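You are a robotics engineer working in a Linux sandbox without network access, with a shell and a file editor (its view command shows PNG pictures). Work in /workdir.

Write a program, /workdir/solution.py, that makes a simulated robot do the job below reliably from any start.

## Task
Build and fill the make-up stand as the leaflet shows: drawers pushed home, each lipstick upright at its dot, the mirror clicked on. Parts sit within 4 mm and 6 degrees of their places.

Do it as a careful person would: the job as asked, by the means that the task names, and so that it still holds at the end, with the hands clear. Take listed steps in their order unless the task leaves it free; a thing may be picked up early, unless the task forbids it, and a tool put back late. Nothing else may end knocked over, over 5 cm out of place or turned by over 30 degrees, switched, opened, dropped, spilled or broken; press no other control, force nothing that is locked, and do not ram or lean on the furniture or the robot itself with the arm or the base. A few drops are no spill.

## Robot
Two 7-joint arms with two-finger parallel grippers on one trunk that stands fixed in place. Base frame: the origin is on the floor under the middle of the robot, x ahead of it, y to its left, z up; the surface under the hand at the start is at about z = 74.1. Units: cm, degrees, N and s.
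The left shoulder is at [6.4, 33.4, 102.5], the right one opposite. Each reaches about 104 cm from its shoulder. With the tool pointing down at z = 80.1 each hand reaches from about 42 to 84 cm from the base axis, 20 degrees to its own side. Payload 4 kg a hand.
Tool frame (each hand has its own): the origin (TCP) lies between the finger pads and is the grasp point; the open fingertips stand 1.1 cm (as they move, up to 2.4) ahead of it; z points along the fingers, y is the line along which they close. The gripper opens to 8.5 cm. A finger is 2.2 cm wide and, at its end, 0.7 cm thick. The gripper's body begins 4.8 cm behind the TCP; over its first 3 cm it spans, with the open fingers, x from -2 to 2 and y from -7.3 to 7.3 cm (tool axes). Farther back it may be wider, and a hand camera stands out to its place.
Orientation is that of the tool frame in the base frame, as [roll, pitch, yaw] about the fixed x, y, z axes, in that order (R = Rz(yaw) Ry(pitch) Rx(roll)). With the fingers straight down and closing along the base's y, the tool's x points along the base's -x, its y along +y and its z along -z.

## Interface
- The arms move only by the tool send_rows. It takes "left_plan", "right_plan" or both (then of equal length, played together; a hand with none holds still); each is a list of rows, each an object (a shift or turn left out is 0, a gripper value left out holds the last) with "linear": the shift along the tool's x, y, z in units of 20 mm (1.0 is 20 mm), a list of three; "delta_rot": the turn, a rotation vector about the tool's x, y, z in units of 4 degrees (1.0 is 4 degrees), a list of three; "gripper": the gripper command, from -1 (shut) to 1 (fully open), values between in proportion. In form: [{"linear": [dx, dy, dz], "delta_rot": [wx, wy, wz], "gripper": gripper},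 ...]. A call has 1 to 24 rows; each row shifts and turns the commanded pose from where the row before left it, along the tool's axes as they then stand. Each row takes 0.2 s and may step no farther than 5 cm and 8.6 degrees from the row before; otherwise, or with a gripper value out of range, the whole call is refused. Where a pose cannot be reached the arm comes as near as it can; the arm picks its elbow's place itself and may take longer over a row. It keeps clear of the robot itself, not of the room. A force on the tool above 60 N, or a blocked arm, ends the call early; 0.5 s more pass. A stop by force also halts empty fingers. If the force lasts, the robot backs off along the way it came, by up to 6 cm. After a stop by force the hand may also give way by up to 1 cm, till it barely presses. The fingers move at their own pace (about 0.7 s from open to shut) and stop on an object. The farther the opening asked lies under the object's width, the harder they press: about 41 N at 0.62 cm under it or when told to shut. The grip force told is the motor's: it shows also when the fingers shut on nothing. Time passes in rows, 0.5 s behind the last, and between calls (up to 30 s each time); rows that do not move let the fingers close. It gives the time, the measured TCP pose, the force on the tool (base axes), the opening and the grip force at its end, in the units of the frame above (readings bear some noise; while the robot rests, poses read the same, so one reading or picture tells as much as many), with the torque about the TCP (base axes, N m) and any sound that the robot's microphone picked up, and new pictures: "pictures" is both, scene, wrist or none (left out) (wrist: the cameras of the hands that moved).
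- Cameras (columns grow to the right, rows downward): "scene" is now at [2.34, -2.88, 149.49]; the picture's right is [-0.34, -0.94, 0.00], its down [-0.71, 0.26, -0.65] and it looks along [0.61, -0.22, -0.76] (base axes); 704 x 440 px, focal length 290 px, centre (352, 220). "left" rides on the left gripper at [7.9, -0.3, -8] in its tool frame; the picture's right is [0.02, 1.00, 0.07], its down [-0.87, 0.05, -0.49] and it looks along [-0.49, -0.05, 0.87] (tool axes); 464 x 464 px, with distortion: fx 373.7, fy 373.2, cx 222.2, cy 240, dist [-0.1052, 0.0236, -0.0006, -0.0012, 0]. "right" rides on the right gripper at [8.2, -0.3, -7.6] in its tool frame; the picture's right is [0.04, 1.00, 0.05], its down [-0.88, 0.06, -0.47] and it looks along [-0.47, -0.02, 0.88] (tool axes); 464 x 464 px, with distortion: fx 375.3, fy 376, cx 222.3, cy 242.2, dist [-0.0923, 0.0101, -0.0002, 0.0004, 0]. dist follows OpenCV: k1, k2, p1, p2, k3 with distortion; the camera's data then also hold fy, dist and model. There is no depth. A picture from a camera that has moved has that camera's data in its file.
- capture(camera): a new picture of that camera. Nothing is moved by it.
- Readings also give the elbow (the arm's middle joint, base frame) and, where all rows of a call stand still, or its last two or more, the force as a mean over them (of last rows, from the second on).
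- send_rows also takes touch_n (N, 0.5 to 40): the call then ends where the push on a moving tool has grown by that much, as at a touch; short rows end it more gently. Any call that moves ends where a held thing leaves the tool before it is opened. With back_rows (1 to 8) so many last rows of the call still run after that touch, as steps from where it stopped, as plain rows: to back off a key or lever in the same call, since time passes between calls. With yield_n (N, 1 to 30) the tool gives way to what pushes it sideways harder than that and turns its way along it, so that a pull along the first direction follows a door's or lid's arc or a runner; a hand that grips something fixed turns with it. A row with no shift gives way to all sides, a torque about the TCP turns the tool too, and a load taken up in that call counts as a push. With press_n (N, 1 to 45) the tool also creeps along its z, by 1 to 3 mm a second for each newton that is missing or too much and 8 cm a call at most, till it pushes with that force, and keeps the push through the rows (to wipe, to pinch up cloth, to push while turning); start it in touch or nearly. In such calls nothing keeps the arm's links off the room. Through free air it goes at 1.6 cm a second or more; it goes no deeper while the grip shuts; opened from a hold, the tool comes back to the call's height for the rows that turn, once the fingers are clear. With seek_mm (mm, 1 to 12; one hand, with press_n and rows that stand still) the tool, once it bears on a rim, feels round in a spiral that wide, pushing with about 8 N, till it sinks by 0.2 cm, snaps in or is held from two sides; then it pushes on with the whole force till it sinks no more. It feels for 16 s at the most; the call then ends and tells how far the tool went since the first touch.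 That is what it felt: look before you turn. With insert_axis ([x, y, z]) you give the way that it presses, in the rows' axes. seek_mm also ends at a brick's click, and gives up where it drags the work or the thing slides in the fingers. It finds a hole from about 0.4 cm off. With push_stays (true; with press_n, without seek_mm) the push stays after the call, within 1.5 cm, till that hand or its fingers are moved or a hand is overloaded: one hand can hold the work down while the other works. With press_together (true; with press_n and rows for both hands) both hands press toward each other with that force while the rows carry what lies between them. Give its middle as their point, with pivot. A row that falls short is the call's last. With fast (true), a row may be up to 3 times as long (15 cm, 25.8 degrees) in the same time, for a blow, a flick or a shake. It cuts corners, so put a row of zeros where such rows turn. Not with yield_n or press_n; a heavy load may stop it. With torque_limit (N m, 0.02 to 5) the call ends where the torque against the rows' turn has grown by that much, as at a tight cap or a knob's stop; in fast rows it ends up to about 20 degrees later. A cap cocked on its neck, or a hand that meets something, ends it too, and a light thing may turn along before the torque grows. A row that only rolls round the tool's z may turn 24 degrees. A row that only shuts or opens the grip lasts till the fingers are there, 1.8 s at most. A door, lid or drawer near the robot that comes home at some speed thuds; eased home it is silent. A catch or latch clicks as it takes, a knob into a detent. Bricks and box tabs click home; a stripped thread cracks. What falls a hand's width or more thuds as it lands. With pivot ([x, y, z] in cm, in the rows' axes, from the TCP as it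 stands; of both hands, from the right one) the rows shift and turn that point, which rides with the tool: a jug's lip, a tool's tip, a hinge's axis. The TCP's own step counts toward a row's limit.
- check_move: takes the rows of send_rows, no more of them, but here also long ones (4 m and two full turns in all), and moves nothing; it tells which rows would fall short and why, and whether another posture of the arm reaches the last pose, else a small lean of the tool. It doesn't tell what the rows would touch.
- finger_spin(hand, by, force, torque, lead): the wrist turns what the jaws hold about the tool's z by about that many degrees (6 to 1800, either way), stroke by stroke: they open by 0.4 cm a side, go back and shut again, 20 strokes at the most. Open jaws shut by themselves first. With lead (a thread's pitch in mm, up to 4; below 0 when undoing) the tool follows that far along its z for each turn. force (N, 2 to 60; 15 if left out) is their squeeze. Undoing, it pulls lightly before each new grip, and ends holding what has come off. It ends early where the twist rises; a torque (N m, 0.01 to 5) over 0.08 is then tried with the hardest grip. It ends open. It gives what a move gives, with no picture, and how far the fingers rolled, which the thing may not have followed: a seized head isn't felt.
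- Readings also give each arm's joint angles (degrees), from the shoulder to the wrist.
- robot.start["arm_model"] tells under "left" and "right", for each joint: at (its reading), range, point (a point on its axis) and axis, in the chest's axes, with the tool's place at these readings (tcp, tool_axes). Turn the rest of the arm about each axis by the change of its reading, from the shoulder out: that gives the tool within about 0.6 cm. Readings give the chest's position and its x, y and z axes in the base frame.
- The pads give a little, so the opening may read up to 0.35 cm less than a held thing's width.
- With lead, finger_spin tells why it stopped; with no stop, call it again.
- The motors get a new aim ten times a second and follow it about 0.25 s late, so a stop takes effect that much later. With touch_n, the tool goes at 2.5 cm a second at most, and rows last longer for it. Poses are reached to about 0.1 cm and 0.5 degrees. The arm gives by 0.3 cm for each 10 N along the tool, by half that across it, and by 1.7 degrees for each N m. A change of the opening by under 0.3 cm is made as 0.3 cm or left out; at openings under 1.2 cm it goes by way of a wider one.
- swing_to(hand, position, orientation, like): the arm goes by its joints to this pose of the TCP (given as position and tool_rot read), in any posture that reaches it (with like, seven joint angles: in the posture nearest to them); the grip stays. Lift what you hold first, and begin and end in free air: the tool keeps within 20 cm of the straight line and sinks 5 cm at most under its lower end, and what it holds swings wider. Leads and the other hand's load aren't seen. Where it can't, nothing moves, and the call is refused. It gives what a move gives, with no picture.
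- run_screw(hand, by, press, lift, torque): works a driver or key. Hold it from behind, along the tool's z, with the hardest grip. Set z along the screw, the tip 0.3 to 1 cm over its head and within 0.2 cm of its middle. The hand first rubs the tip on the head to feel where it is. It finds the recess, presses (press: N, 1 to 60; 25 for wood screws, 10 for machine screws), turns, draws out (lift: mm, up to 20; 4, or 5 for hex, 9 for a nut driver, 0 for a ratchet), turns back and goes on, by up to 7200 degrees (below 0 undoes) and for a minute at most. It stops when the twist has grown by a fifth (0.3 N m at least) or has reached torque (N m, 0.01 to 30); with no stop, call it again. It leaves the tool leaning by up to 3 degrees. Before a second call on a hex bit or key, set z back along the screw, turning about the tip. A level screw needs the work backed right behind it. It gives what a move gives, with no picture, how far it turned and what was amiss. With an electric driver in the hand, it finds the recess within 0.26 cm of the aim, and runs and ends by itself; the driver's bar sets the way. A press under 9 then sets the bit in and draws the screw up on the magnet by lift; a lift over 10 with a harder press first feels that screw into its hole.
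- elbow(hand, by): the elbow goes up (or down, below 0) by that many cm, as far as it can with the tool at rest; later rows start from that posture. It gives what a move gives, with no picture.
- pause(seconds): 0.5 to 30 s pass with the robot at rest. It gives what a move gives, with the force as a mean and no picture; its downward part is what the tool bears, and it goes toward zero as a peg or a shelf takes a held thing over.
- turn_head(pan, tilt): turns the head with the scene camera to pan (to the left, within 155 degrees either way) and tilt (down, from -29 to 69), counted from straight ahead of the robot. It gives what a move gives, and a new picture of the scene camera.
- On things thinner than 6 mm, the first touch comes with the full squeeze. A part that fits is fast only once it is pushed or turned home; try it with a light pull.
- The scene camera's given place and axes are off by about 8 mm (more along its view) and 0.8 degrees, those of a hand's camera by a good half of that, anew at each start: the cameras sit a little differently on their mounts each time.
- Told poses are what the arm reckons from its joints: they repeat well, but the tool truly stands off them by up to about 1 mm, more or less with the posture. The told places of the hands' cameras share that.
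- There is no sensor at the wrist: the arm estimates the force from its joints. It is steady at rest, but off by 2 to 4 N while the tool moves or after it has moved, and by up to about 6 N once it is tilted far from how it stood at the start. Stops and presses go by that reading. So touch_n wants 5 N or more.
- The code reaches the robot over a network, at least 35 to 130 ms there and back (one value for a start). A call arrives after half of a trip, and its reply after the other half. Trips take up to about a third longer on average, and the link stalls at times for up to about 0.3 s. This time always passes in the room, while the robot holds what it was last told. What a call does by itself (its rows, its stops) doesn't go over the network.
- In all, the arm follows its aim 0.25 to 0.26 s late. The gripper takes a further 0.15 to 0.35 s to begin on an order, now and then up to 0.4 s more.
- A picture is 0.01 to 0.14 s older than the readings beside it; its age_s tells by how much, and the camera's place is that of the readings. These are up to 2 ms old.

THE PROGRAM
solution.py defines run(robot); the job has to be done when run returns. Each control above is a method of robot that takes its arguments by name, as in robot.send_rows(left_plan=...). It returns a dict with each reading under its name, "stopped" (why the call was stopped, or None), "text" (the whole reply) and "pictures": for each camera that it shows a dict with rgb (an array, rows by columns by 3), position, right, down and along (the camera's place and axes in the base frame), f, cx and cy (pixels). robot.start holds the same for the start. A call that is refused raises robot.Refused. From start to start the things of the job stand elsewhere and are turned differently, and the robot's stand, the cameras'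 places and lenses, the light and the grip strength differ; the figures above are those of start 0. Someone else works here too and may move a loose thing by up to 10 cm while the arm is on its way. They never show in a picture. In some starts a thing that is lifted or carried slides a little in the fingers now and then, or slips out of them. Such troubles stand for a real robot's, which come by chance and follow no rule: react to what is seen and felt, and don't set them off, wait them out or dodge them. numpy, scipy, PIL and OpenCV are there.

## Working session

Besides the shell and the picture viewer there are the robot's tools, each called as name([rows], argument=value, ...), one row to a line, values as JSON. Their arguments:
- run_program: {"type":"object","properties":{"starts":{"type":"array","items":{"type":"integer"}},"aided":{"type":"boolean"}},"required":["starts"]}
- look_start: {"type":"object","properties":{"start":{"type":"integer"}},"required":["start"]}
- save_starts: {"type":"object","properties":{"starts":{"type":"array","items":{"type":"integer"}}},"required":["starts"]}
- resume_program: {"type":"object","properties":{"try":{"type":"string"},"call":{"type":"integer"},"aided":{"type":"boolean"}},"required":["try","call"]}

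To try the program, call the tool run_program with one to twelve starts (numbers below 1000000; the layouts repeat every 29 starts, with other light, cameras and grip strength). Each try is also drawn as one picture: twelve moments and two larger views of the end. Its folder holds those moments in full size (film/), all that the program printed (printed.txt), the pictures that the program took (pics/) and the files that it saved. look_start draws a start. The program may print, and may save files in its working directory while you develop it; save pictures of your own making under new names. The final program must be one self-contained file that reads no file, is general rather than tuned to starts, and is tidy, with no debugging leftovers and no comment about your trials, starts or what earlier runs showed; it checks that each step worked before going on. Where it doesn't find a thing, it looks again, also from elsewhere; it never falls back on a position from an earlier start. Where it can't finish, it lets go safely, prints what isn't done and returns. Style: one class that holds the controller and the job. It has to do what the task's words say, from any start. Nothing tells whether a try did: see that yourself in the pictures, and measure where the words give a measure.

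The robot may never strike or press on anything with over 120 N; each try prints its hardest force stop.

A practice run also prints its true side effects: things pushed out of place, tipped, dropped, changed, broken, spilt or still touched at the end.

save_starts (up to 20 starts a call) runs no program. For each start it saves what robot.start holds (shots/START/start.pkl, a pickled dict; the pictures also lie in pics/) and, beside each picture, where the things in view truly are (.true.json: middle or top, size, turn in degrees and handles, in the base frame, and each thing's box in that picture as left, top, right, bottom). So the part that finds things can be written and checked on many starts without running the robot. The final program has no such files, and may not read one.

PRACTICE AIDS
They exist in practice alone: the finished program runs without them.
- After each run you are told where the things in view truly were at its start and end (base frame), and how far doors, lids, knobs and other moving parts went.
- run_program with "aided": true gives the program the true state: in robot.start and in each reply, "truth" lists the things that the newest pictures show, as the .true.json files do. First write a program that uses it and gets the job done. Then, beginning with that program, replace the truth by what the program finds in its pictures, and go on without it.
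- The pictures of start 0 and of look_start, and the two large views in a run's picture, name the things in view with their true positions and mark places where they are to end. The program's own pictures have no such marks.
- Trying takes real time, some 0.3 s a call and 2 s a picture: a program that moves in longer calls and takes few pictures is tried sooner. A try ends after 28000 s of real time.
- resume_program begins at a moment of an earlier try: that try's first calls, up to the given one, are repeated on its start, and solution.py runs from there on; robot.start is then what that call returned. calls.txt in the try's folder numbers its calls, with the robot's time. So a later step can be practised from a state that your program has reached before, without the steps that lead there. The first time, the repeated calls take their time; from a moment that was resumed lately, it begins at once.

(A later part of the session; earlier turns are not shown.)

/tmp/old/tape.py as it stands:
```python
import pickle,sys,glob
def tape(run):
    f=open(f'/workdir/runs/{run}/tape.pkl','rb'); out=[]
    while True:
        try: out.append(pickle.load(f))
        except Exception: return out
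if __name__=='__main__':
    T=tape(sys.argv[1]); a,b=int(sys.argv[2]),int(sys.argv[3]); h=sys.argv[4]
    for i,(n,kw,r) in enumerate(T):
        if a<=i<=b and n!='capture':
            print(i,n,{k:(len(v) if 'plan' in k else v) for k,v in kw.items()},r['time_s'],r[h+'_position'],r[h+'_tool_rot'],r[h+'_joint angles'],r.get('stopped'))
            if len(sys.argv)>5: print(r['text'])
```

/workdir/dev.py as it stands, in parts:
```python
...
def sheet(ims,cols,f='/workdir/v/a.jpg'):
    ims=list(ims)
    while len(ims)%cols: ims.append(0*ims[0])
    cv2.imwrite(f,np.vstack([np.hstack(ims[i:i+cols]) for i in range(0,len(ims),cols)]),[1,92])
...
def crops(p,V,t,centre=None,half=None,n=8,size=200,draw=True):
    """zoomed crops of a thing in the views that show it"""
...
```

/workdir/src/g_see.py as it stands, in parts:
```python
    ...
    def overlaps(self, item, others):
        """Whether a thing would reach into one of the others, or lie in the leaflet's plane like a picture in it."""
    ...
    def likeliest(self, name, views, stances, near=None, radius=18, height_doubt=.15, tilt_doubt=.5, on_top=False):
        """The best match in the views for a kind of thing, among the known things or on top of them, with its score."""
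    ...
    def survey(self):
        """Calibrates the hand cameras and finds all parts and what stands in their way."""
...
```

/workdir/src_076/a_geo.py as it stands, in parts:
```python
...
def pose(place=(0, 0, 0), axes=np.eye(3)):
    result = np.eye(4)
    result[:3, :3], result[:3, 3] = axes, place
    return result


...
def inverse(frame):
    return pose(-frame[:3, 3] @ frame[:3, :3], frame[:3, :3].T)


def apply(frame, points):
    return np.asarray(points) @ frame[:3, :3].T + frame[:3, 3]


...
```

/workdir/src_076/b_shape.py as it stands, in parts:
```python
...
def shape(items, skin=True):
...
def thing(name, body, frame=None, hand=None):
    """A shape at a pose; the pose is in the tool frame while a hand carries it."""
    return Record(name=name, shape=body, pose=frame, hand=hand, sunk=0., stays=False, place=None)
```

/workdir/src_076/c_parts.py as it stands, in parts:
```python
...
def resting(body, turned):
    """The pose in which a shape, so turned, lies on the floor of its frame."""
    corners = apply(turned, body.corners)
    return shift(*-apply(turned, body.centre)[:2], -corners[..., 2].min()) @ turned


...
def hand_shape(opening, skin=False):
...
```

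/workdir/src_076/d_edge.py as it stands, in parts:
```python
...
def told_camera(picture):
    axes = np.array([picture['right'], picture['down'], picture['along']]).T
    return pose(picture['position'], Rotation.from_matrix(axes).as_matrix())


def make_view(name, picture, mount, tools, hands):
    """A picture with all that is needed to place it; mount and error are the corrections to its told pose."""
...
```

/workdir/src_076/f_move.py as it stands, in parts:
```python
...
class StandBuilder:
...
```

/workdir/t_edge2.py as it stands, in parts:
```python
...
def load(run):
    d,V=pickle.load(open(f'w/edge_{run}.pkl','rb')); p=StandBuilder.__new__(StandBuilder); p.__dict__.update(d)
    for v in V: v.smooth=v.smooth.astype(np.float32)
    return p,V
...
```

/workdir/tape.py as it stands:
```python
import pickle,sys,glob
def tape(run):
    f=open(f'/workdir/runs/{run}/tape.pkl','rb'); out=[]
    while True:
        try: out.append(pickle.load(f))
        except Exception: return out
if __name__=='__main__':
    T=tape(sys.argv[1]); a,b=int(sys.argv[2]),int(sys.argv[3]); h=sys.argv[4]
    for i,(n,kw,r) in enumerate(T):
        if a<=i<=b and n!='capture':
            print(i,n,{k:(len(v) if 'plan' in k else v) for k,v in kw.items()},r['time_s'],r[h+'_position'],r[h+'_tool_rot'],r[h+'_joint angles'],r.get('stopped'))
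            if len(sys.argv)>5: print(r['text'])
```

```bash
cd /workdir && cat t_find.py; echo ------; cat t_why.py; echo -----; cat dev.py; echo ----; cat runs/077_start223/pics/460_right.json
```

```text
import dev
from dev import *
def at(run,call):
    """builder at a saved point with the present kinds"""
    d=pickle.load(open(f'/workdir/runs/{run}/state_{call}.pkl','rb')); p=StandBuilder.__new__(StandBuilder); p.__dict__.update(d); s=p.scale; p.kinds=all_kinds(); p.scale=1.; p.resize(s); p.robot=None; p.missed=[]; p.awkward=[]; p.pushes=[]
    p.__dict__.setdefault('bounds',ConvexHull(np.vstack([p.obstacles()]+[(shoulder(h),p.parks[h][:3,3]) for h in SIDES])[:,:2]).equations)
    for t in p.things+p.lost: t.shape=p.kinds[t.name].shape
    return p
def views(p,run,a,b): return [v for v in tape_views(p,run,b) if v.call>a]
------
from t_find import *
import collections
for a in sys.argv[1:]:
    run,call,name=a.split(':'); p=at(run,int(call)); p.size_grips()
    for part in [t for t in p.loose() if name in t.name]:
        print(run,part.name,'centre',apply(part.pose,part.shape.centre).round(1),'up',part.pose[2,:3].round(2),'table',round(p.height,2))
        pts=p.obstacles([part]); n=collections.Counter()
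        for hand in SIDES:
            for g in p.kinds[part.name].grips:
                for h in p.holds(part,hand,[part.pose],g):
                    key=(hand,round(g.width,1)); n[key,'reach']+=1
                    c,o=p.fit_hand(part,h.pose,g,pts)
                    if c<np.inf: n[key,'fit']+=1; best=(g.point,g.lean,round(h.cost,1),round(c,1)); print('   ',hand,*best) if n[key,'fit']<4 else 0
        print(dict(n))
-----
import glob,pickle,time,sys
for _f in sorted(glob.glob('/workdir/src/[a-e]_*.py')): exec(compile(open(_f).read(),_f,'exec'))
open('/tmp/cls.py','w').write(''.join(open(f).read() for f in sorted(glob.glob('/workdir/src/[f-m]_*.py'))))
for _f in ('/tmp/cls.py','/workdir/src/z_log.py'): exec(compile(open(_f).read(),_f,'exec'))
def wire(im,view,body,F,k=1,col=(0,255,255)):
    C=camera_of(view)
    for P in apply(F,body.corners):
        if apply(inverse(C),P)[:,2].min()>1: cv2.polylines(im,[cv2.convexHull((project(view,C,P)*k).astype(np.int32))],True,col,1,cv2.LINE_AA)
def sheet(ims,cols,f='/workdir/v/a.jpg'):
    ims=list(ims)
    while len(ims)%cols: ims.append(0*ims[0])
    cv2.imwrite(f,np.vstack([np.hstack(ims[i:i+cols]) for i in range(0,len(ims),cols)]),[1,92])
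def ray(v,u):
    K=np.array([[v.focal[0],0,v.centre[0]],[0,v.focal[1],v.centre[1]],[0,0,1]])
    x=cv2.undistortPoints(np.array([[u]],float),K,np.array(v.lens,float))[0,0];C=camera_of(v);return C[:3,3],unit(C[:3,:3]@np.r_[x,1])
def plan_map(p,extra=()):
    im=cv2.cvtColor(np.uint8(p.table*110),8)
    def put(P,col):
        c=np.clip(np.rint((P[:,:2]-GRID_ORIGIN)/CELL).astype(int),0,np.array(GRID_CELLS)-1); im[c[:,0],c[:,1]]=col
    put(p.holders,(0,0,255))
    for t in p.things: put(apply(p.where(t),t.shape.skin),{'post':(0,255,0),'mirror':(255,0,255)}.get(t.name,(0,255,255)))
    for P,col in extra: put(P,col)
    return im[::-1,::-1].copy()
from tape import tape
class Replay:
    """plays back a recorded run; raises EOFError where the calls differ"""
    class Refused(Exception): pass
    def __init__(self,run):
        self.T=tape(run); self.i=0; self.start=self.dec(self.T[0][2])
    def dec(self,r): return dict(r,pictures={k:dict(p,rgb=cv2.imdecode(p['rgb'],1)) for k,p in r['pictures'].items()})
    def __getattr__(self,name):
        def call(**kw):
            self.i+=1; LOG.calls=self.i
            if self.i>=len(self.T) or self.T[self.i][0]!=name: raise EOFError((self.i,name))
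            return self.dec(self.T[self.i][2])
        return call
def tape_views(p,run,upto=9999):
    """all views of a run, made for builder p"""
    R=Replay(run); out=[]; keep=p.state,p.robot; p.robot=R
    for i,(n,kw,r) in enumerate(R.T[:upto+1]):
        if n=='capture': R.i=i-1; v=p.picture(kw['camera']); v.call=i; out.append(v)
        else: p.state=r
    p.state,p.robot=keep; return out
def world(run):
    R=Replay(run); p=StandBuilder(R); p.__dict__.update(pickle.load(open(glob.glob(f'/workdir/runs/{run}*/world.pkl')[0],'rb'))); return p
def old_world(i):
    import vt
    D=vt.survey(i,'010' if i in (9,25) else '011'); p=StandBuilder(Record(start=D[0])); p.__dict__.update(pickle.load(open(f'/workdir/w/{i}.pkl','rb'))); V=[]
    for s in D[1:]:
        p.state=s; p.robot.capture=lambda camera: p.state; V+=[p.picture(h) for h in SIDES]
    return p,V
def crops(p,V,t,centre=None,half=None,n=8,size=200,draw=True):
    """zoomed crops of a thing in the views that show it"""
    c=apply(placed(t,V[0]),t.shape.centre if centre is None else centre); half=half or t.shape.radius*1.1; out=[]
    for v in sorted(V,key=lambda v:norm(v.told[:3,3]-c)):
        if t.hand: c=apply(placed(t,v),t.shape.centre if centre is None else centre)
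        C=camera_of(v,t)
        if inside(v,project(v,C,c)) and visible(v,c[None],[])[0] or t.hand:
            u=project(v,C,c); r=half*v.focal[0]/norm(C[:3,3]-c); k=size/2/r
            M=np.array([[k,0,size/2-k*u[0]],[0,k,size/2-k*u[1]]]); im=cv2.warpAffine(np.uint8(255*(v.rgb[:,:,::-1]/255)**.8),M,(size,size),flags=cv2.INTER_CUBIC)
            for s in sightings([v],[t],p.things) if draw else ():
                match(s,1.)
                for q,o,w in zip(s.pixels,s.offsets,s.strength): cv2.circle(im,tuple(np.rint((M@np.r_[q,1])*8).astype(int).tolist()),8,(0,255,0) if abs(o)<1.2 and w>.4 else (0,0,255),-1,cv2.LINE_AA,3)
            out.append(im)
    return (out+[np.zeros((size,size,3),np.uint8)]*n)[:n]
def offline(i,run):
    p=StandBuilder(Replay(run)); p.__dict__.update(pickle.load(open(f'/workdir/w/{i}.pkl','rb'))); return p,tape_views(p,run,60)
def ready(f):
    """a builder from a saved world, with the present kinds, as after the survey"""
    d=pickle.load(open(f,'rb')); p=StandBuilder.__new__(StandBuilder); p.__dict__.update(d); s=p.scale; p.kinds=all_kinds(); p.scale=1.; p.resize(s)
    p.things=[t for t in p.things if t]
    for t in p.things: t.shape=p.kinds[t.name].shape
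    p.holders=p.holders[KDTree([item.pose[:2, 3] for item in p.things if p.kinds[item.name].stance[2, 3]]).query(p.holders[:,:2])[0] < 6]
    p.stand=[]; p.pushes=[]; p.awkward=[]; p.way=p.plan=None; p.lost=[]; p.heard=''; p.dots_read=False
    for t in p.things: t.stays=False; t.place=None
    if 'margins' not in d:
        patch=cv2.fillConvexPoly(0*p.table,cv2.convexHull(np.int32(cells_of(p.obstacles(p.loose('leaflet')))).T[:,::-1].copy()),1); p.margins=CELL*cv2.distanceTransform(patch|p.table&cv2.dilate(patch,np.ones((70,70))),cv2.DIST_L2,3)
    p.size_grips(); p.stand=[p.base]; p.places=[]; p.lay_out_places(); p.settled=False; return p
def draw_plan(p,way=(),k=3.2):
    im=np.zeros((int(75*k),int(150*k),3),np.uint8); px=lambda P:np.int32(np.c_[(80-P[:,1])*k,(105-P[:,0])*k])
    for u in px(GRID_ORIGIN+CELL*np.argwhere(p.margins>0)): cv2.circle(im,tuple(u.tolist()),1,(60,60,60),-1)
    for t,P in p.floor_plan():
        for u in px(P): cv2.circle(im,tuple(u.tolist()),1,(0,0,255) if not t else (255,150,255) if p.movable(t) else (0,200,200),-1)
    for F,col in zip([p.base.pose]+list(way[-1:]),((255,255,255),(0,255,0))):
        for A in (FOOTPRINT,FORECOURT): cv2.polylines(im,[px(apply(F,np.array([(A[0,i],A[1,j],0) for i,j in ((0,0),(0,1),(1,1),(1,0))])*p.scale))],True,col,2 if A is FOOTPRINT else 1)
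    for h in SIDES: cv2.circle(im,tuple(px(shoulder(h)[None])[0].tolist()),int(70*k),(255,120,0))
    return im
def load_fits(run):
    out=[]
    with open(glob.glob(f'/workdir/runs/{run.rstrip("/")}/fits.pkl')[0],'rb') as f:
        while True:
            try: out.append(pickle.load(f))
            except EOFError: return out
_K={}
def revive(d):
    """(builder-like record, views, items) of a saved fit, with the present shapes"""
    if d['scale'] not in _K:
        _K[d['scale']]=all_kinds()
        for n,k in _K[d['scale']].items(): rescale(k.shape,1 if n=='leaflet' else d['scale'])
    p=StandBuilder.__new__(StandBuilder); p.kinds=_K[d['scale']]; p.scale=d['scale']; p.height=d['height']; p.things=[]
    for n,F,h,s in d['things']: t=thing(n,p.kinds[n].shape,F,h); t.sunk=s; p.things.append(t)
    V=[]
    for v in d['views']:
        v=Record(**vars(v)); v.rgb=cv2.imdecode(v.rgb,1); v.smooth=cv2.GaussianBlur(v.rgb.astype(np.float32),(0,0),.7); v.hands=[thing('hand',hand_shape(round(o,2)),pose(),h) for h,o in v.hands]; V.append(v)
    return p,V,[p.things[i] for i in d['items']]
def fit_at(run,call): return revive([d for d in load_fits(run) if d['call']==call][0])
----
{"position": [56.75, -12.13, 122.35], "right": [0.0951, -0.9949, 0.0344], "down": [-0.9731, -0.0857, 0.2138], "along": [-0.2097, -0.0537, -0.9763], "f": 353.0, "cx": 232.1, "cy": 230.4, "fy": 353.6, "dist": [-0.1003, 0.0303, 0.0006, 0.0015, 0], "model": "radial", "age_s": 0.048}
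```

```bash
cd /workdir && cat src/e_find.py
```

```text
# ---------------------------------------------------------------- finding things by their colours
# A colour is told against the table's: log ratios of red to green and of green to blue, and log brightness.

COLOURS = {  # name: (middle, spread)
    'table': ((0, 0, -.1), (.07, .08, .25)), 'white': ((.03, .05, .45), (.08, .1, .17)),
    'dark': ((.28, .22, -.6), (.13, .12, .35)), 'pale': ((.2, .45, .42), (.12, .14, .2)),
    'wood': ((.25, .52, 0), (.14, .22, .5)), 'brass': ((.25, .62, -.3), (.15, .27, .5)),
    'gleam': ((.26, .7, -.3), (.15, .27, .5)), 'gold': ((.35, .9, -.35), (.2, .42, .5)),
    'ebony': ((.24, .23, -1.22), (.18, .22, .3)),
    'pink': ((.42, .01, .15), (.14, .09, .35)), 'sable': ((.3, .23, -.26), (.1, .1, .3)),
    'cream': ((.14, .21, .22), (.1, .1, .3)), 'teal': ((-.62, .02, -.6), (.3, .14, .35)),
    'ruby': ((1.16, -.05, -.07), (.25, .35, .35)), 'rose': ((.47, -.16, .17), (.13, .1, .34)),
    'coral': ((.59, .49, .23), (.14, .24, .31)), 'plum': ((.47, -.58, -.37), (.21, .17, .33)),
    'cocoa': ((.36, .27, -.53), (.12, .16, .26)), 'onyx': ((.03, .03, -1.13), (.11, .13, .36))}
RIVALS = {'gleam': {'dark': 1}, 'gold': {'dark': .3}, **dict.fromkeys(SHADES, dict.fromkeys(SHADES, 1))}  # with their weights
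CELL = .4
GRID_ORIGIN, GRID_CELLS = np.array([20., -90.]), (248, 464)
GRID = GRID_ORIGIN + CELL * np.stack(np.indices(GRID_CELLS), -1)


def cells_of(points):
    return tuple(np.clip(np.rint((points[:, :2] - GRID_ORIGIN) / CELL), 0, np.array(GRID_CELLS) - 1).astype(int).T)


def within(radius, places):
    return np.any([norm(GRID - place[:2], axis=2) < radius for place in np.atleast_2d(places)], axis=0)


def distance_map(points):
    """How far each cell lies outside the area that the points span."""
    hull = cv2.convexHull(np.int32(cells_of(points)).T[:, ::-1].copy())
    return CELL * cv2.distanceTransform(cv2.fillConvexPoly(np.ones(GRID_CELLS, np.uint8), hull, 0), cv2.DIST_L2, 3)


def table_colour(views, height):
    """The commonest colour that one camera sees at the table's height, as log RGB."""
    points = np.stack(np.meshgrid(np.arange(50., 90), np.arange(-45., 50), height), -1).reshape(-1, 3)
    logs = np.log(4 + np.vstack([sample(view.smooth, project(view, camera_of(view), points))[visible(view, points, [])]
                                 for view in views]))
    hues = logs - logs.mean(1, keepdims=True)
    alike = max((norm(hues - hue, axis=1) < .05 for hue in hues[::len(hues) // 200 + 1]), key=np.sum)
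    return hues[alike].mean(0) + np.median(logs[alike].mean(1))


def uncovered(view, things):
    """A mask of the pixels that show neither a hand nor one of the things."""
    mask, camera = np.ones(view.smooth.shape[:2], np.uint8), camera_of(view)
    for blocker in list(things) + view.hands:
        corners = apply(placed(blocker, view), blocker.shape.corners)
        for pixels in project(view, camera, corners[apply(inverse(camera), corners)[..., 2].min(1) > 1]):
            cv2.fillConvexPoly(mask, cv2.convexHull(np.clip(pixels, -3000, 3000).astype(np.int32)), 0)
    return cv2.erode(mask, np.ones((3, 3)))


def tones(view):
    """A view's colours against the table's, with the fall of the light over the picture taken out."""
    if view.tones is None:
        red, green, blue = cv2.split(np.log(view.smooth + 4) - view.mount.table.astype(np.float32))
        level = np.maximum(np.maximum(red, green), blue)
        bare = (np.hypot(red - green, green - blue) < .1) * (abs(level) < .8) * uncovered(view, [])
        sums = cv2.GaussianBlur(cv2.resize(np.dstack([bare * level, bare]), (29, 29), interpolation=cv2.INTER_AREA), (0, 0), 3)
        level -= cv2.resize(sums[..., 0] / (sums[..., 1] + .03), level.shape[::-1])
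        view.tones = np.dstack([red - green, green - blue, level])
    return view.tones


def evened(values, normals):
    """Tones of a lipstick's colour as if evenly lit: the more a face turns upward, the brighter and richer it looks."""
    lit = np.maximum(normals[..., 2:], 0) - .25
    return values * (1 - lit * [.25, .25, 0]) - lit * [0, 0, .37]


def likeness(values, colour):
    """How surely each of the tones is that colour, rather than the table's, a rival's or some other."""
    def closeness(name):
        middle, spread = np.float32(COLOURS[name])
        return np.exp(-.5 * np.minimum((values - middle) ** 2 @ spread ** -2, 50))

    rivals = {colour: 1, 'table': 1, **RIVALS.get(colour, {})}
    return closeness(colour) / (sum(weight * closeness(name) for name, weight in rivals.items()) + .02)


def showing(view, look):
    """How surely each pixel shows a colour, or is near an edge."""
    if look != 'edge':
        return likeness(tones(view), look)
    contrast = norm(cv2.morphologyEx(view.smooth, cv2.MORPH_GRADIENT, np.ones((5, 5))), axis=2)
    return contrast ** 2 / (contrast ** 2 + 35 ** 2)


def layer_maker(views, known, height, area=1, doubt=.6):
    """Returns a function that maps, over an area of the table, where all views show a colour at a height above it."""
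    masks = [uncovered(view, known) for view in views]
    knots = GRID_ORIGIN + CELL * (8 * np.stack(np.indices(np.array(GRID_CELLS) // 8), -1) + 3.5)

    @functools.lru_cache(maxsize=None)
    def pictures(colour):
        return [np.dstack([np.uint8(255 * showing(view, colour)) * mask, 255 * mask]) for view, mask in zip(views, masks)]

    @functools.lru_cache(maxsize=None)
    def layer(colour, z):
        points = np.dstack([knots, np.full(knots.shape[:2], height + z)])
        grids = [np.clip(project(view, camera_of(view), points), -9999, 9999).astype(np.float32) for view in views]
        sums = sum(np.float32(cv2.remap(picture, cv2.resize(grid, GRID_CELLS[::-1]), None, cv2.INTER_LINEAR))
                   for grid, picture in zip(grids, pictures(colour)))
        return area * sums[..., 0] / (sums[..., 1] + 255 * doubt)

    return layer


def table_area(views, height):
    """The cells that lie on the table top."""
    bare = np.uint8(layer_maker(views, [], height, doubt=.05)('table', 0) > .42)
    bare = cv2.morphologyEx(bare, cv2.MORPH_OPEN, np.ones((7, 7)))
    count, labels, stats, _ = cv2.connectedComponentsWithStats(bare)
    patches = [label for label in range(1, count) if stats[label, cv2.CC_STAT_AREA] > .15 * bare.sum()]
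    return cv2.fillConvexPoly(0 * bare, cv2.convexHull(cv2.findNonZero(np.uint8(np.isin(labels, patches)))), 1)


def inside_rim(edges, points):
    """How far each cell lies inside the table's near rim, the first straight edge on the robot's side of the points.
    The floor beyond may have the table's colour. If no such edge shows, the table is taken to end at the points."""
    def rim_towards(bearing):
        out, along = turn(Z, bearing)[:2, :2].T
        reach = (points @ out).max() + np.arange(-1.4, 12, .2)
        lines = reach[:, None, None] * out + np.linspace((points @ along).min(), (points @ along).max(), 120)[:, None] * along
        profile = np.median(sample(edges, (lines - GRID_ORIGIN)[..., ::-1] / CELL), axis=1)
        rise = profile[7:] - np.maximum.accumulate(profile)[:-7]
        return rise.max(), out, reach[7 + rise.argmax() * (rise.max() > .2)]

    _, outward, distance = max(map(rim_towards, np.arange(150, 210, .2)), key=first_of)
    log('RIM', _, heading(outward), distance - (points @ outward).max())  #D
    return distance - GRID @ outward


def spread_out(points, count):
    """So many of the points that lie far from each other."""
    chosen, distances = [], np.full(len(points), np.inf)
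    for _ in range(min(count, len(points))):
        chosen.append(distances.argmax())
        distances = np.minimum(distances, norm(points - points[chosen[-1]], axis=1))
    return points[chosen]


def marks_of(body, stance, sunk, with_edges):
    """Weighted points at which a shape so standing shows each of its colours, and points beside it where it doesn't."""
    points, normals = apply(stance, body.skin), body.normals @ stance[:3, :3].T
    looks = np.select([(body.colours == 'wood') & (normals[:, 2] > .7), body.colours == 'brass'], ['pale', 'gleam'], body.colours)
    usable = (looks != '') & (body.skin[:, 2] >= sunk) & (normals[:, 2] > np.where(np.isin(looks, ('wood', 'white')), .4, -.4))
    patches = {look: (points[own], (points - .2 * normals)[own])
               for look in np.unique(looks[usable]) for own in [usable & (looks == look)]}
    if with_edges:
        edges = apply(stance, body.points) + body.radii[:, None] * np.cross(Z, stance[:3, 2])
        patches['edge'] = edges, edges
    shares, marks = np.sqrt([len(outer) for outer, _ in patches.values()]), []
    for (colour, (outer, inner)), share in zip(patches.items(), shares / shares.sum()):
        beside = np.vstack([outer + apply(turn(Z, angle), X) for angle in range(0, 360, 45)])
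        beside = beside[KDTree(outer[:, :2]).query(beside[:, :2])[0] > .9]
        for places, weight in ((inner, share), (beside, -.8 * share)):
            places = spread_out(places, int(40 * share) + 1)
            marks += [Record(place=place, colour=colour, weight=np.float32(weight / len(places))) for place in places]
    return marks


def proposals(marks, period, layer, area):
    """Yields the level poses in an area at which the marks are met best, each with its score."""
    places = np.array([mark.place for mark in marks])
    rows, columns = np.nonzero(area)
    corner = np.array([rows.min(), columns.min()])
    area = area[corner[0]:rows.max() + 1, corner[1]:columns.max() + 1]
    yaws = np.arange(0, period, min(15., 45 / norm(places[:, :2], axis=1).max()))
    scores = np.zeros((len(yaws),) + area.shape, np.float32)
    turns = np.array([turn(Z, yaw)[:2, :3] for yaw in yaws])
    for mark in marks:
        padded = mark.weight * np.pad(layer(mark.colour, round(mark.place[2] / .7) * .7), 90)
        for score, (i, j) in zip(scores, np.rint(turns @ mark.place / CELL).astype(int) + corner + 90):
            score += padded[i:i + area.shape[0], j:j + area.shape[1]]
    scores = scores * area - (area == 0)
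    while scores.max() > -1:
        k, i, j = np.unravel_index(scores.argmax(), scores.shape)
        yield scores[k, i, j], shift(*(GRID_ORIGIN + CELL * (corner + (i, j)))) @ turn(Z, yaws[k])
        scores[abs(wrapped(yaws - yaws[k], period)) < min(25, period / 8), max(i - 4, 0):i + 5, max(j - 4, 0):j + 5] = -1


def colour_match(subject, views, others):
    """How well the views show each of a thing's colours where it should be; a colour out of sight counts as doubtful."""
    body = subject.shape
    _, labels, counts = np.unique(body.colours, return_inverse=True, return_counts=True)
    picks = np.flatnonzero(~np.isin(body.colours, ('', 'white')) & (body.skin[:, 2] >= subject.sunk)
                           & (np.random.default_rng(0).random(len(labels)) < 250 / counts[labels]))
    found = {colour: [.2] for colour in body.colours[picks]}
    for view in views if found else ():
        frame, camera = placed(subject, view), camera_of(view, subject)
        points, normals = apply(frame, body.skin[picks]), body.normals[picks] @ frame[:3, :3].T
        seen = (normals * unit(camera[:3, 3] - points)).sum(1) > .3
        seen &= visible(view, points, [subject] + excluding(others, [subject]), subject)
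        for colour in set(body.colours[picks][seen]):
            own = seen & (body.colours[picks] == colour)
            values = sample(tones(view), project(view, camera, points[own]))
            found[colour].extend(likeness(evened(values, normals[own]) if colour in SHADES else values, colour))
    return np.prod([np.mean(values) ** (1 / len(found)) for values in found.values()]) if found else .72
```

```bash
cd /workdir && sed -n 1,45p src/f_move.py && grep -n "def make_view" -A16 src/d_edge.py && grep -n "def told_camera" -A5 src/*.py && sed -n 1,30p src/z_log.py && ls runs/077_start223/pics/*.png | sed 's/.*\///' | sort -n | head -40 | tr '\n' ' '; ls shots | tr '\n' ' '
```

```text
# ---------------------------------------------------------------- the controller and the job

ATTEMPTS = 9  # at each step
WIDE_OPEN = 8.5
TALLEST = 13.  # of the parts
STAND_OFF = 7.  # from how far back the hand closes in on a part
HOVER = 3.5  # how high above its seat a part is measured; it may hang lower in the fingers than is known
IN_STAND = np.array([.15, .15, .15, 2, 2, 2])  # how far a pose may be off: three shifts and three turns
ARM_ERROR = np.array([.06, .06, .06, .1, .1, .1])
HANDOVER = 22.  # what passing a part from hand to hand costs, against strained joints and tight gaps
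DRAWN_OUT, ON_LEDGE, AT_MOUTH = 14.4, 13.2, 12.1  # how far from home a drawer is clear of the base, the deck and the uprights
NUDGE = 6.  # how far a thing is pushed that cannot be gripped where it lies
RELEASES = (3., 5.)  # how far from home a drawer may be let go
LEDGES = (.5, 1.4, 3., 5.45, 7.3, 8.1, 10.1)  # the heights of the things on which a part may come to lie
FOUND = .43  # edge support times colour match from which a thing counts as seen
SURE = .5  # edge support from which a measurement counts
GAZES = np.array([turn(Z, bearing) @ turn(X, -90 - dip) @ turn(Z, roll)  # ways for a camera to face
                  for bearing in range(0, 360, 20) for dip in (25, 40, 57, 75) for roll in range(0, 360, 30)])


class StandBuilder:
    def __init__(self, robot):
        self.robot, self.state = robot, robot.start
        self.troubles = RuntimeError, LookupError, ValueError, AttributeError, robot.Refused
        self.aims = {hand: self.tool(hand) for hand in SIDES}
        self.mounts = {hand: Record(pose=pose(), told=inverse(self.tool(hand)) @ told_camera(robot.start['pictures'][hand]))
                       for hand in SIDES}
        self.parks = {hand: shift(44, 44 * side, 108) @ FINGERS_DOWN for hand, side in SIDES.items()}
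        self.kinds = all_kinds()
        self.scale, self.height = 1., 74.  # of the kit and of the table; both are measured in the survey
        self.things = []  # all that has been found
        self.stand = []  # the parts that sit in their places
        self.holders = np.zeros((0, 3))  # points on the dark rack, block and plate that the parts come in
        self.places = []
        self.pushes = []  # the poses of the shut fingers on a drawer's knob
        self.table = self.margins = None  # maps of the table top, and of how far each cell lies within its usable part
        self.bounds = np.zeros((1, 3))  # the edges of the area that the robot and the job take up
        self.awkward = []  # hands, each with a pose that it could not get to
        self.lost = []  # things that have to be found again
        self.missed = []  # the names of things that were sought in vain
        self.heard, self.dots_read = '', False
        self.base = self.way = self.plan = None

10:def make_view(name, picture, mount, tools, hands):
11-    """A picture with all that is needed to place it; mount and error are the corrections to its told pose."""
12-    return Record(name=name, told=told_camera(picture), mount=mount, tools=tools, hands=hands,
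13-                  rgb=picture['rgb'],  #D
14-                  error=Record(pose=pose()), centre=np.array([picture['cx'], picture['cy']]) - .5,
15-                  focal=np.array([picture['f'], picture.get('fy', picture['f'])]), lens=picture.get('dist', [0] * 5),
16-                  smooth=cv2.GaussianBlur(picture['rgb'].astype(np.float32), (0, 0), .7), tones=None)
17-
18-
19-def camera_of(view, subject=None):
20-    """The camera's pose; the arm's error plays no part for what rides on the camera's own hand."""
21-    frame = view.told @ view.mount.pose
22-    return frame if subject is not None and subject.hand == view.name else frame @ view.error.pose
23-
24-
25-def placed(subject, view):
26-    return view.tools[subject.hand] @ subject.pose if subject.hand else subject.pose
src/d_edge.py:5:def told_camera(picture):
src/d_edge.py-6-    axes = np.array([picture['right'], picture['down'], picture['along']]).T
src/d_edge.py-7-    return pose(picture['position'], Rotation.from_matrix(axes).as_matrix())
src/d_edge.py-8-
src/d_edge.py-9-
src/d_edge.py-10-def make_view(name, picture, mount, tools, hands):


# ---------------------------------------------------------------- development only
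import pickle, time, os, traceback
np.set_printoptions(precision=2, suppress=True, linewidth=200)
LOG = Record(file=None, t0=time.time(), calls=0, shots=0, talk=False)


def log(*words):
    def text(w):
        if isinstance(w, (float, np.floating)): return f'{w:.2f}'
        if isinstance(w, np.ndarray) and w.shape == (4, 4): return text(np.r_[w[:3, 3], Rotation.from_matrix(w[:3, :3]).as_euler('xyz', degrees=True).round(1)])
        if isinstance(w, np.ndarray): return '[' + ' '.join(f'{x:g}' for x in (w.ravel().round(2) + 0.)) + ']'
        return str(w)
    print(f'{LOG.calls} {time.time() - LOG.t0:.0f}s', *map(text, words), file=LOG.file, flush=True)


def log_play(self, paths, opening, options):
    if LOG.file:
        for h in paths:
            t = self.tool(h)
            log('   .', h[0], len(paths[h]), t[:3, 3], 'err', t[:3, 3] - self.aims[h][:3, 3], apart(t, self.aims[h])[1], 'F', np.array(self.state[h + '_wrist_force']),
                'open', self.opening(h), options or '', (self.state['stopped'] or '').replace('; the commanded pose is now the measured one', '').replace('the force on the tool changed by as much as was asked', 'touch'), *[l for l in self.state['text'].split('\n') if 'sound' in l or 'heard' in l or 'click' in l or 'thud' in l])


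def log_survey(self, views):
    if LOG.file:
        pickle.dump({k: v for k, v in self.__dict__.items() if k not in ('robot', 'troubles')}, open('world.pkl', 'wb'))


000_left.png 000_right.png 000_scene.png 004_left.png 005_right.png 007_left.png 008_right.png 010_left.png 011_right.png 014_left.png 015_right.png 017_left.png 018_right.png 020_left.png 021_right.png 024_left.png 025_right.png 033_left.png 038_left.png 043_left.png 053_right.png 058_right.png 063_right.png 068_left.png 083_left.png 088_right.png 093_left.png 094_right.png 097_left.png 098_right.png 104_left.png 115_left.png 118_right.png 125_left.png 126_right.png 129_left.png 130_right.png 136_left.png 146_left.png 153_right.png 0 1 10 11 12 13 14 15 16 17 18 19 2 20 21 22 23 24 25 26 27 28 29 3 30 4 5 58 6 7 8 9 
```

save_starts(starts=[223])

```text
shots/223: start.pkl, pics/000_scene.true.json, pics/000_right.true.json, pics/000_left.true.json
```

```bash
cd /workdir && cat > t_223.py <<'E'
from dev import *
import json,re
d='/workdir/runs/077_start223/pics/'
start=pickle.load(open('/workdir/shots/223/start.pkl','rb'))
p=StandBuilder(Record(start=start,Refused=KeyError))
num=lambda f:int(re.findall(r'/(\d+)_[a-z]+\.png',f)[0])
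def V(a,b,opening=8.5):
    out=[]
    for f in sorted(glob.glob(d+'*.png'),key=num):
        if a<=num(f)<=b:
            h='left' if 'left' in f else 'right'; shot=json.load(open(f[:-3]+'json')); shot['rgb']=cv2.imread(f)[:,:,::-1].copy(); m=p.mounts[h]
            tools={h:told_camera(shot)@inverse(m.told)}
            out.append(make_view(h,shot,m,tools,[thing('hand',hand_shape(opening),pose(),h)])); out[-1].n=num(f)
    return out
if __name__=='__main__':
    p.look_from=lambda *a:V(4,5,2.5); p.sweep=lambda *a:V(7,25); p.park=lambda h:0
    L=[V(33,43),V(53,63)]; p.look_round=lambda *a:L.pop(0)
    p.survey()
    pickle.dump({k:v for k,v in p.__dict__.items() if k not in('robot','troubles','look_from','sweep','park','look_round')},open('w/223.pkl','wb'))
else:
    p.__dict__.update(pickle.load(open('/workdir/w/223.pkl','rb')))
E
python t_223.py && cat > t_223b.py <<'E'
from t_223 import *
p.things=[t for t in p.things if t.name not in ('plum lipstick','upright','drawer','back panel','deck')]
views=V(450,466)+V(479,500); print([v.n for v in views])
kind=p.kinds['plum lipstick']; near=np.array([56.9,-34.7,p.height+2])
stances=[(kind.stance,kind.sunk)]+[(resting(kind.shape,f),0.) for f in kind.falls]
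import dev
of,oc=dev.fit,dev.colour_match
def f2(item,*a,**k):
    r=of(item,*a,**k); item.r=r; return r
def c2(item,views,others):
    c=oc(item,views,others); print('   ',apply(item.pose,item.shape.centre),item.pose[:3,2],round(item.r.support,2),round(item.r.amount),round(c,2),p.overlaps(item,others)) if c>.25 else 0; return c
dev.fit,dev.colour_match=f2,c2
for nr in (near,None): s,it=p.likeliest('plum lipstick',views,stances,nr,height_doubt=.4,tilt_doubt=6)
sheet(crops(p,views,it,n=10),5)
E
python t_223b.py
```

```text
0 3s likeliest base 0.54 6 [57.07 1.87 73.71]
0 10s likeliest deck 0.46 19 [82.57 -13.33 74.57]
0 12s likeliest drawer 0.53 6 [62.77 22.41 74.59]
0 15s likeliest drawer 0.47 19 [47.22 18.61 74.33]
0 16s calibrated 24.70 74.59 [-0.18 -0.06 0.14 0.47 0.14 0.03] [0.23 0.37 0.41 0.04 0.45 -0.04] 0.77 0.87
0 18s likeliest base 0.79 6 [57.01 1.96 74.59]
0 21s likeliest deck 0.65 6 [82.32 -13.4 74.59]
0 23s likeliest drawer 0.76 6 [62.52 22.24 74.58]
0 24s likeliest drawer 0.63 6 [47.24 18.45 74.6]
0 26s likeliest leaflet 0.56 6 [77.08 31.67 74.83]
0 29s calibrated 24.69 74.59 [-0.19 -0.08 0.14 0.37 0.2 -0.01] [0.21 0.36 0.41 -0.01 0.52 -0.12] 0.76 0.86
0 29s likeliest upright 0.77 1 [55.75 41.58 74.88]
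0 29s likeliest back panel 0.56 1 [52.14 48.13 74.97]
0 30s likeliest upright 0.78 1 [57.6 38.27 74.91]
0 30s likeliest upright 0.75 1 [53.91 44.82 74.9]
0 31s likeliest ruby lipstick 0.53 1 [59.83 -13.86 74.61]
0 32s likeliest rose lipstick 0.60 1 [58.62 -19.78 74.63]
0 33s likeliest coral lipstick 0.62 1 [68.38 -51.24 74.59]
0 34s likeliest plum lipstick 0.59 1 [56.9 -34.72 74.65]
0 35s likeliest cocoa lipstick 0.50 19 [56.07 -12.43 74.61]
0 36s likeliest onyx lipstick 0.61 1 [74.68 -31.04 74.61]
0 37s likeliest shadow brush 0.63 1 [49.41 -29.65 75.06]
0 38s likeliest shadow brush 0.59 1 [50.87 -35.56 75.06]
0 39s likeliest powder brush 0.62 1 [46.39 -17.39 75.02]
0 40s likeliest powder brush 0.62 1 [48.39 -25.58 75.01]
0 41s likeliest mirror 0.50 19 [41.39 39.01 75.3]
0 42s likeliest post 0.59 1 [47.34 -21.49 74.95]
0 42s RIM 0.53 -170.60 3.80
[450, 451, 453, 454, 456, 457, 459, 460, 462, 463, 465, 466, 480, 483, 486, 490, 491, 496, 497, 498]
    [ 55.68 -23.81  75.41] [-0.54  0.84 -0.03] 0.5 576 0.59 False
    [ 55.81 -23.75  75.67] [-0.46  0.88  0.14] 0.45 581 0.56 False
    [ 55.9  -23.76  75.66] [-0.52  0.78 -0.35] 0.42 549 0.49 False
    [ 56.56 -24.75  77.56] [-0.13  0.46  0.88] 0.38 514 0.44 False
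    [ 55.92 -23.69  76.31] [-0.37  0.83  0.42] 0.38 561 0.56 False
    [ 55.66 -25.12  78.52] [-0.42  0.14  0.9 ] 0.29 547 0.37 False
    [ 54.83 -24.4   75.7 ] [-0.82  0.56  0.15] 0.33 566 0.49 False
    [ 56.11 -24.92  78.12] [-0.3   0.24  0.92] 0.35 533 0.41 False
    [ 56.09 -23.79  75.7 ] [-0.21  0.97  0.1 ] 0.38 582 0.43 False
    [ 56.77 -24.78  78.11] [-0.04  0.36  0.93] 0.35 506 0.34 False
    [ 55.67 -24.37  77.82] [-0.54  0.49  0.69] 0.3 580 0.43 False
    [ 56.97 -25.73  77.81] [0.02 0.11 0.99] 0.34 492 0.3 False
    [ 55.15 -23.71  76.04] [-0.83  0.43 -0.36] 0.31 554 0.41 False
    [ 54.91 -23.74  74.03] [-0.86  0.5  -0.13] 0.28 537 0.41 False
    [ 53.45 -22.63  75.65] [ 0.86 -0.51  0.01] 0.29 591 0.27 False
    [ 56.45 -24.71  75.74] [-0.04  0.86 -0.5 ] 0.27 541 0.3 False
    [ 50.5  -22.89  76.46] [ 0.89  0.21 -0.41] 0.3 565 0.37 False
0 13s likeliest plum lipstick 0.29 59 [57.48 -26.59 75.52]
    [ 55.68 -23.81  75.41] [-0.54  0.84 -0.03] 0.5 576 0.59 False
    [ 55.81 -23.75  75.67] [-0.46  0.88  0.14] 0.45 581 0.56 False
    [ 55.9  -23.76  75.66] [-0.52  0.78 -0.35] 0.42 549 0.49 False
    [ 56.56 -24.75  77.56] [-0.13  0.46  0.88] 0.38 514 0.44 False
    [ 55.92 -23.69  76.31] [-0.37  0.83  0.42] 0.38 561 0.56 False
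    [ 54.83 -24.4   75.7 ] [-0.82  0.56  0.15] 0.33 566 0.49 False
    [ 56.11 -24.92  78.12] [-0.3   0.24  0.92] 0.35 533 0.41 False
    [ 56.09 -23.79  75.7 ] [-0.21  0.97  0.1 ] 0.38 582 0.43 False
    [ 56.77 -24.78  78.11] [-0.04  0.36  0.93] 0.35 506 0.34 False
    [ 55.67 -24.37  77.82] [-0.54  0.49  0.69] 0.3 580 0.43 False
    [ 56.07 -24.85  78.24] [-0.31  0.26  0.92] 0.34 535 0.44 False
    [ 55.15 -23.71  76.04] [-0.83  0.43 -0.36] 0.31 554 0.41 False
    [ 54.91 -23.74  74.03] [-0.86  0.5  -0.13] 0.28 537 0.41 False
    [ 56.99 -25.65  78.33] [0.03 0.07 1.  ] 0.34 502 0.34 False
    [ 55.66 -25.69  78.09] [-0.43 -0.06  0.9 ] 0.3 539 0.25 False
    [ 53.45 -22.63  75.65] [ 0.86 -0.51  0.01] 0.29 591 0.27 False
    [ 56.45 -24.71  75.74] [-0.04  0.86 -0.5 ] 0.27 541 0.3 False
    [ 50.5  -22.89  76.46] [ 0.89  0.21 -0.41] 0.3 565 0.37 False
0 25s likeliest plum lipstick 0.29 59 [57.48 -26.59 75.52]
```

View /workdir/v/a.jpg

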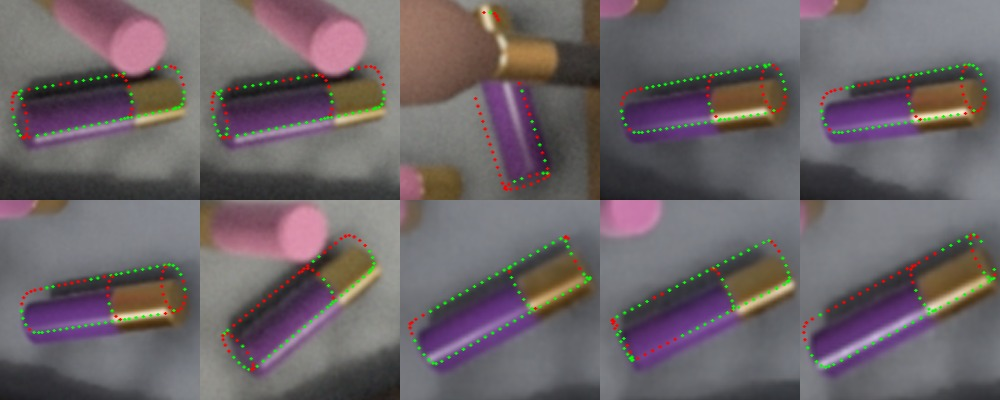

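```bash
cd /workdir && sed -n 40,158p src/d_edge.py; grep -n "lipstick" src/c_parts.py; grep -n "def lipstick" -A8 src/c_parts.py
```

```text
    return ((pixels > border) & (pixels < np.array(view.smooth.shape[1::-1]) - 1 - border)).all(-1)


def sample(image, pixels):
    grid = np.clip(pixels, -9, 9999).astype(np.float32)
    values = cv2.remap(image, grid.reshape(len(grid), -1, 2), None, cv2.INTER_LINEAR, borderMode=cv2.BORDER_REPLICATE)
    return values.reshape(pixels.shape[:-1] + image.shape[2:])


def unhidden(eye, points, blockers):
    """Which points an eye sees past the blockers, given as (shape, pose, margin)."""
    seen, rays = np.ones(len(points), bool), unit(points - eye)
    for body, frame, margin in blockers:
        towards = apply(frame, body.centre) - eye
        near = seen & (towards @ towards - (rays @ towards) ** 2 < body.radius ** 2)
        if near.any():
            back = inverse(frame)
            seen[near] = ~hidden_by(body, apply(back, eye), apply(back, points[near]), margin)
    return seen


def visible(view, points, things, subject=None):
    camera = camera_of(view, subject)
    seen = inside(view, project(view, camera, points))
    if seen.any():
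        blockers = [(item, -.04) for item in things] + [(hand, .12) for hand in view.hands if hand is not subject]
        seen[seen] = unhidden(camera[:3, 3], points[seen], [(item.shape, placed(item, view), m) for item, m in blockers])
    return seen


def sighting(view, subject, others):
    """The edge points of a thing that a view should show."""
    body, frame = subject.shape, placed(subject, view)
    to_eye = apply(inverse(frame), camera_of(view, subject)[:3, 3]) - body.points
    level = to_eye * [1, 1, 0]
    lean = np.minimum(abs(body.radii) / (norm(level, axis=1) + 1e-9), 1)[:, None]
    points = (body.points + abs(body.radii)[:, None] * lean * unit(level)
              + body.radii[:, None] * np.sqrt(1 - lean ** 2) * np.cross(Z, unit(level)))
    pixels_per_cm = view.focal[0] / norm(to_eye, axis=1)
    widths = (body.faces @ unit(to_eye)[:, :, None])[..., 0].min(1) * pixels_per_cm
    crease = widths > 0
    spacing = EDGE_STEP * pixels_per_cm * norm(np.cross(body.tangents, unit(to_eye)), axis=1)
    keep = ~(crease & (widths < 3)) & (lean[:, 0] < .7) & ((points[:, 2] > subject.sunk) | (subject.sunk == 0))
    keep &= visible(view, apply(frame, points), [subject] + excluding(others, [subject]), subject)
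    weights = np.where(crease, .5, 1) * np.minimum(spacing / 4, 1)
    return Record(view=view, subject=subject, points=points[keep], tangents=body.tangents[keep], weights=weights[keep])


def sightings(views, subjects, others=()):
    found = [sighting(view, subject, others) for view in views for subject in subjects]
    return [seen for seen in found if len(seen.points) > 3]


def riding(seen, carrier):
    """A sighting as a part of another thing, to which its subject is fixed."""
    seat = inverse(carrier.pose) @ seen.subject.pose
    return Record(view=seen.view, subject=carrier, points=apply(seat, seen.points), tangents=seen.tangents @ seat[:3, :3].T,
                  weights=seen.weights)


def finger_sightings(views):
    return [sighting(view, view.hands[0], ()) for view in views]


def scan(seen, reach):
    """Samples how strong the picture's edges are across each edge point, in half pixels to either side."""
    view = seen.view
    frame, camera = placed(seen.subject, view), camera_of(view, seen.subject)
    seen.world = apply(frame, seen.points)
    pixels = project(view, camera, seen.world + .01 * np.array([0 * X, X, Y, Z])[:, None])
    seen.pixels, slopes = pixels[0], (pixels[1:] - pixels[0]) / .01
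    along = unit(np.einsum('ink,ni->nk', slopes, seen.tangents @ frame[:3, :3].T))
    seen.across = along[:, ::-1] * [1, -1]
    seen.gain = np.einsum('ink,nk->ni', slopes, seen.across)
    steps = np.arange(-2 * reach - 1, 2 * reach + 2) / 2
    track = seen.pixels[:, None] + steps[:, None] * seen.across[:, None]
    colours = sum(sample(view.smooth, track + side * along[:, None]) for side in (-1.3, 0, 1.3)) / 3
    seen.contrast = cv2.GaussianBlur(norm(colours[:, 2:] - colours[:, :-2], axis=2), (5, 1), .9)


def match(seen, tolerance):
    """Finds the offset, in pixels, from each edge point to the picture's edge that suits it best."""
    reach = int(2.5 * tolerance + 2)
    scan(seen, reach)
    before, here, after = seen.contrast[:, :-2], seen.contrast[:, 1:-1], seen.contrast[:, 2:]
    peak = (here >= before) & (here > after)
    offsets = (np.arange(1 - 2 * reach, 2 * reach) + (before - after) / np.minimum(2 * (before + after) - 4 * here, -1e-6)) / 2
    strength = peak * here ** 2 / (here ** 2 + 6. ** 2)
    best = (strength * here ** .3 * np.exp(-.5 * np.minimum((offsets / tolerance) ** 2, 50))).argmax(1)[:, None]
    seen.strength = np.take_along_axis(strength, best, 1)[:, 0]
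    seen.offsets = np.take_along_axis(offsets * peak, best, 1)[:, 0]


def leverage(seen, frame):
    """Pixels that each edge point moves for a step of the given frame."""
    moments = np.cross(seen.world - frame[:3, 3], seen.gain)
    return np.c_[seen.gain @ frame[:3, :3], np.radians(moments) @ frame[:3, :3]]


def subject_leverage(seen):
    return leverage(seen, placed(seen.subject, seen.view))


def camera_leverage(seen):
    return -leverage(seen, camera_of(seen.view, seen.subject))


def set_poses(records, frames):
    for record, frame in zip(records, frames):
        record.pose = frame


def normal_equations(all_seen, free, tolerance, extra=None, extras=0):
    """Least-squares terms of the matched edges; free lists (record, spread of its six steps, expected pose)."""
    slots = {id(record): 6 * i + np.arange(6) for i, (record, _, _) in enumerate(free)}
    prior = np.r_[np.concatenate([np.maximum(spread, 1e-4) for _, spread, _ in free]) ** -2, np.ones(extras)]
    matrix = np.diag(prior)
    vector = prior * np.r_[np.concatenate([difference(r.pose, expected) for r, _, expected in free]), np.zeros(extras)]
    for seen in all_seen:
53:def lipstick_items(shade):
125:    lipstick = (grips(1.88, Y, [0], [0], [5.3]) + low_grips(1.88, Y, [0], [0], [5.3, 1.8], .94)
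142:        **{shade + ' lipstick': kind(lipstick_items(shade), ROUND, lipstick, HOLDER_TOP - HOLE_FLOOR) for shade in SHADES}}
53:def lipstick_items(shade):
54-    items = rod(0, 0, (0, 2.55), .94, 'brass') + rod(0, 0, (2.55, 7.1), .94, shade)
55-    return items + ring(.05 * Z, .92) + ring(2.55 * Z, .94) + ring(7.08 * Z, .92)
56-
57-
58-def brush_items(handle, head, heights, radii):
59-    items = rod(0, 0, (0, 7.5), .6, handle) + rod(0, 0, (7.5, 9.5), .6, 'brass') + ring(.05 * Z, .58) + ring(7.5 * Z, .6)
60-    for low, high, radius in zip(heights, heights[1:], radii):
61-        items += rod(0, 0, (low, high), radius, head, False)
```

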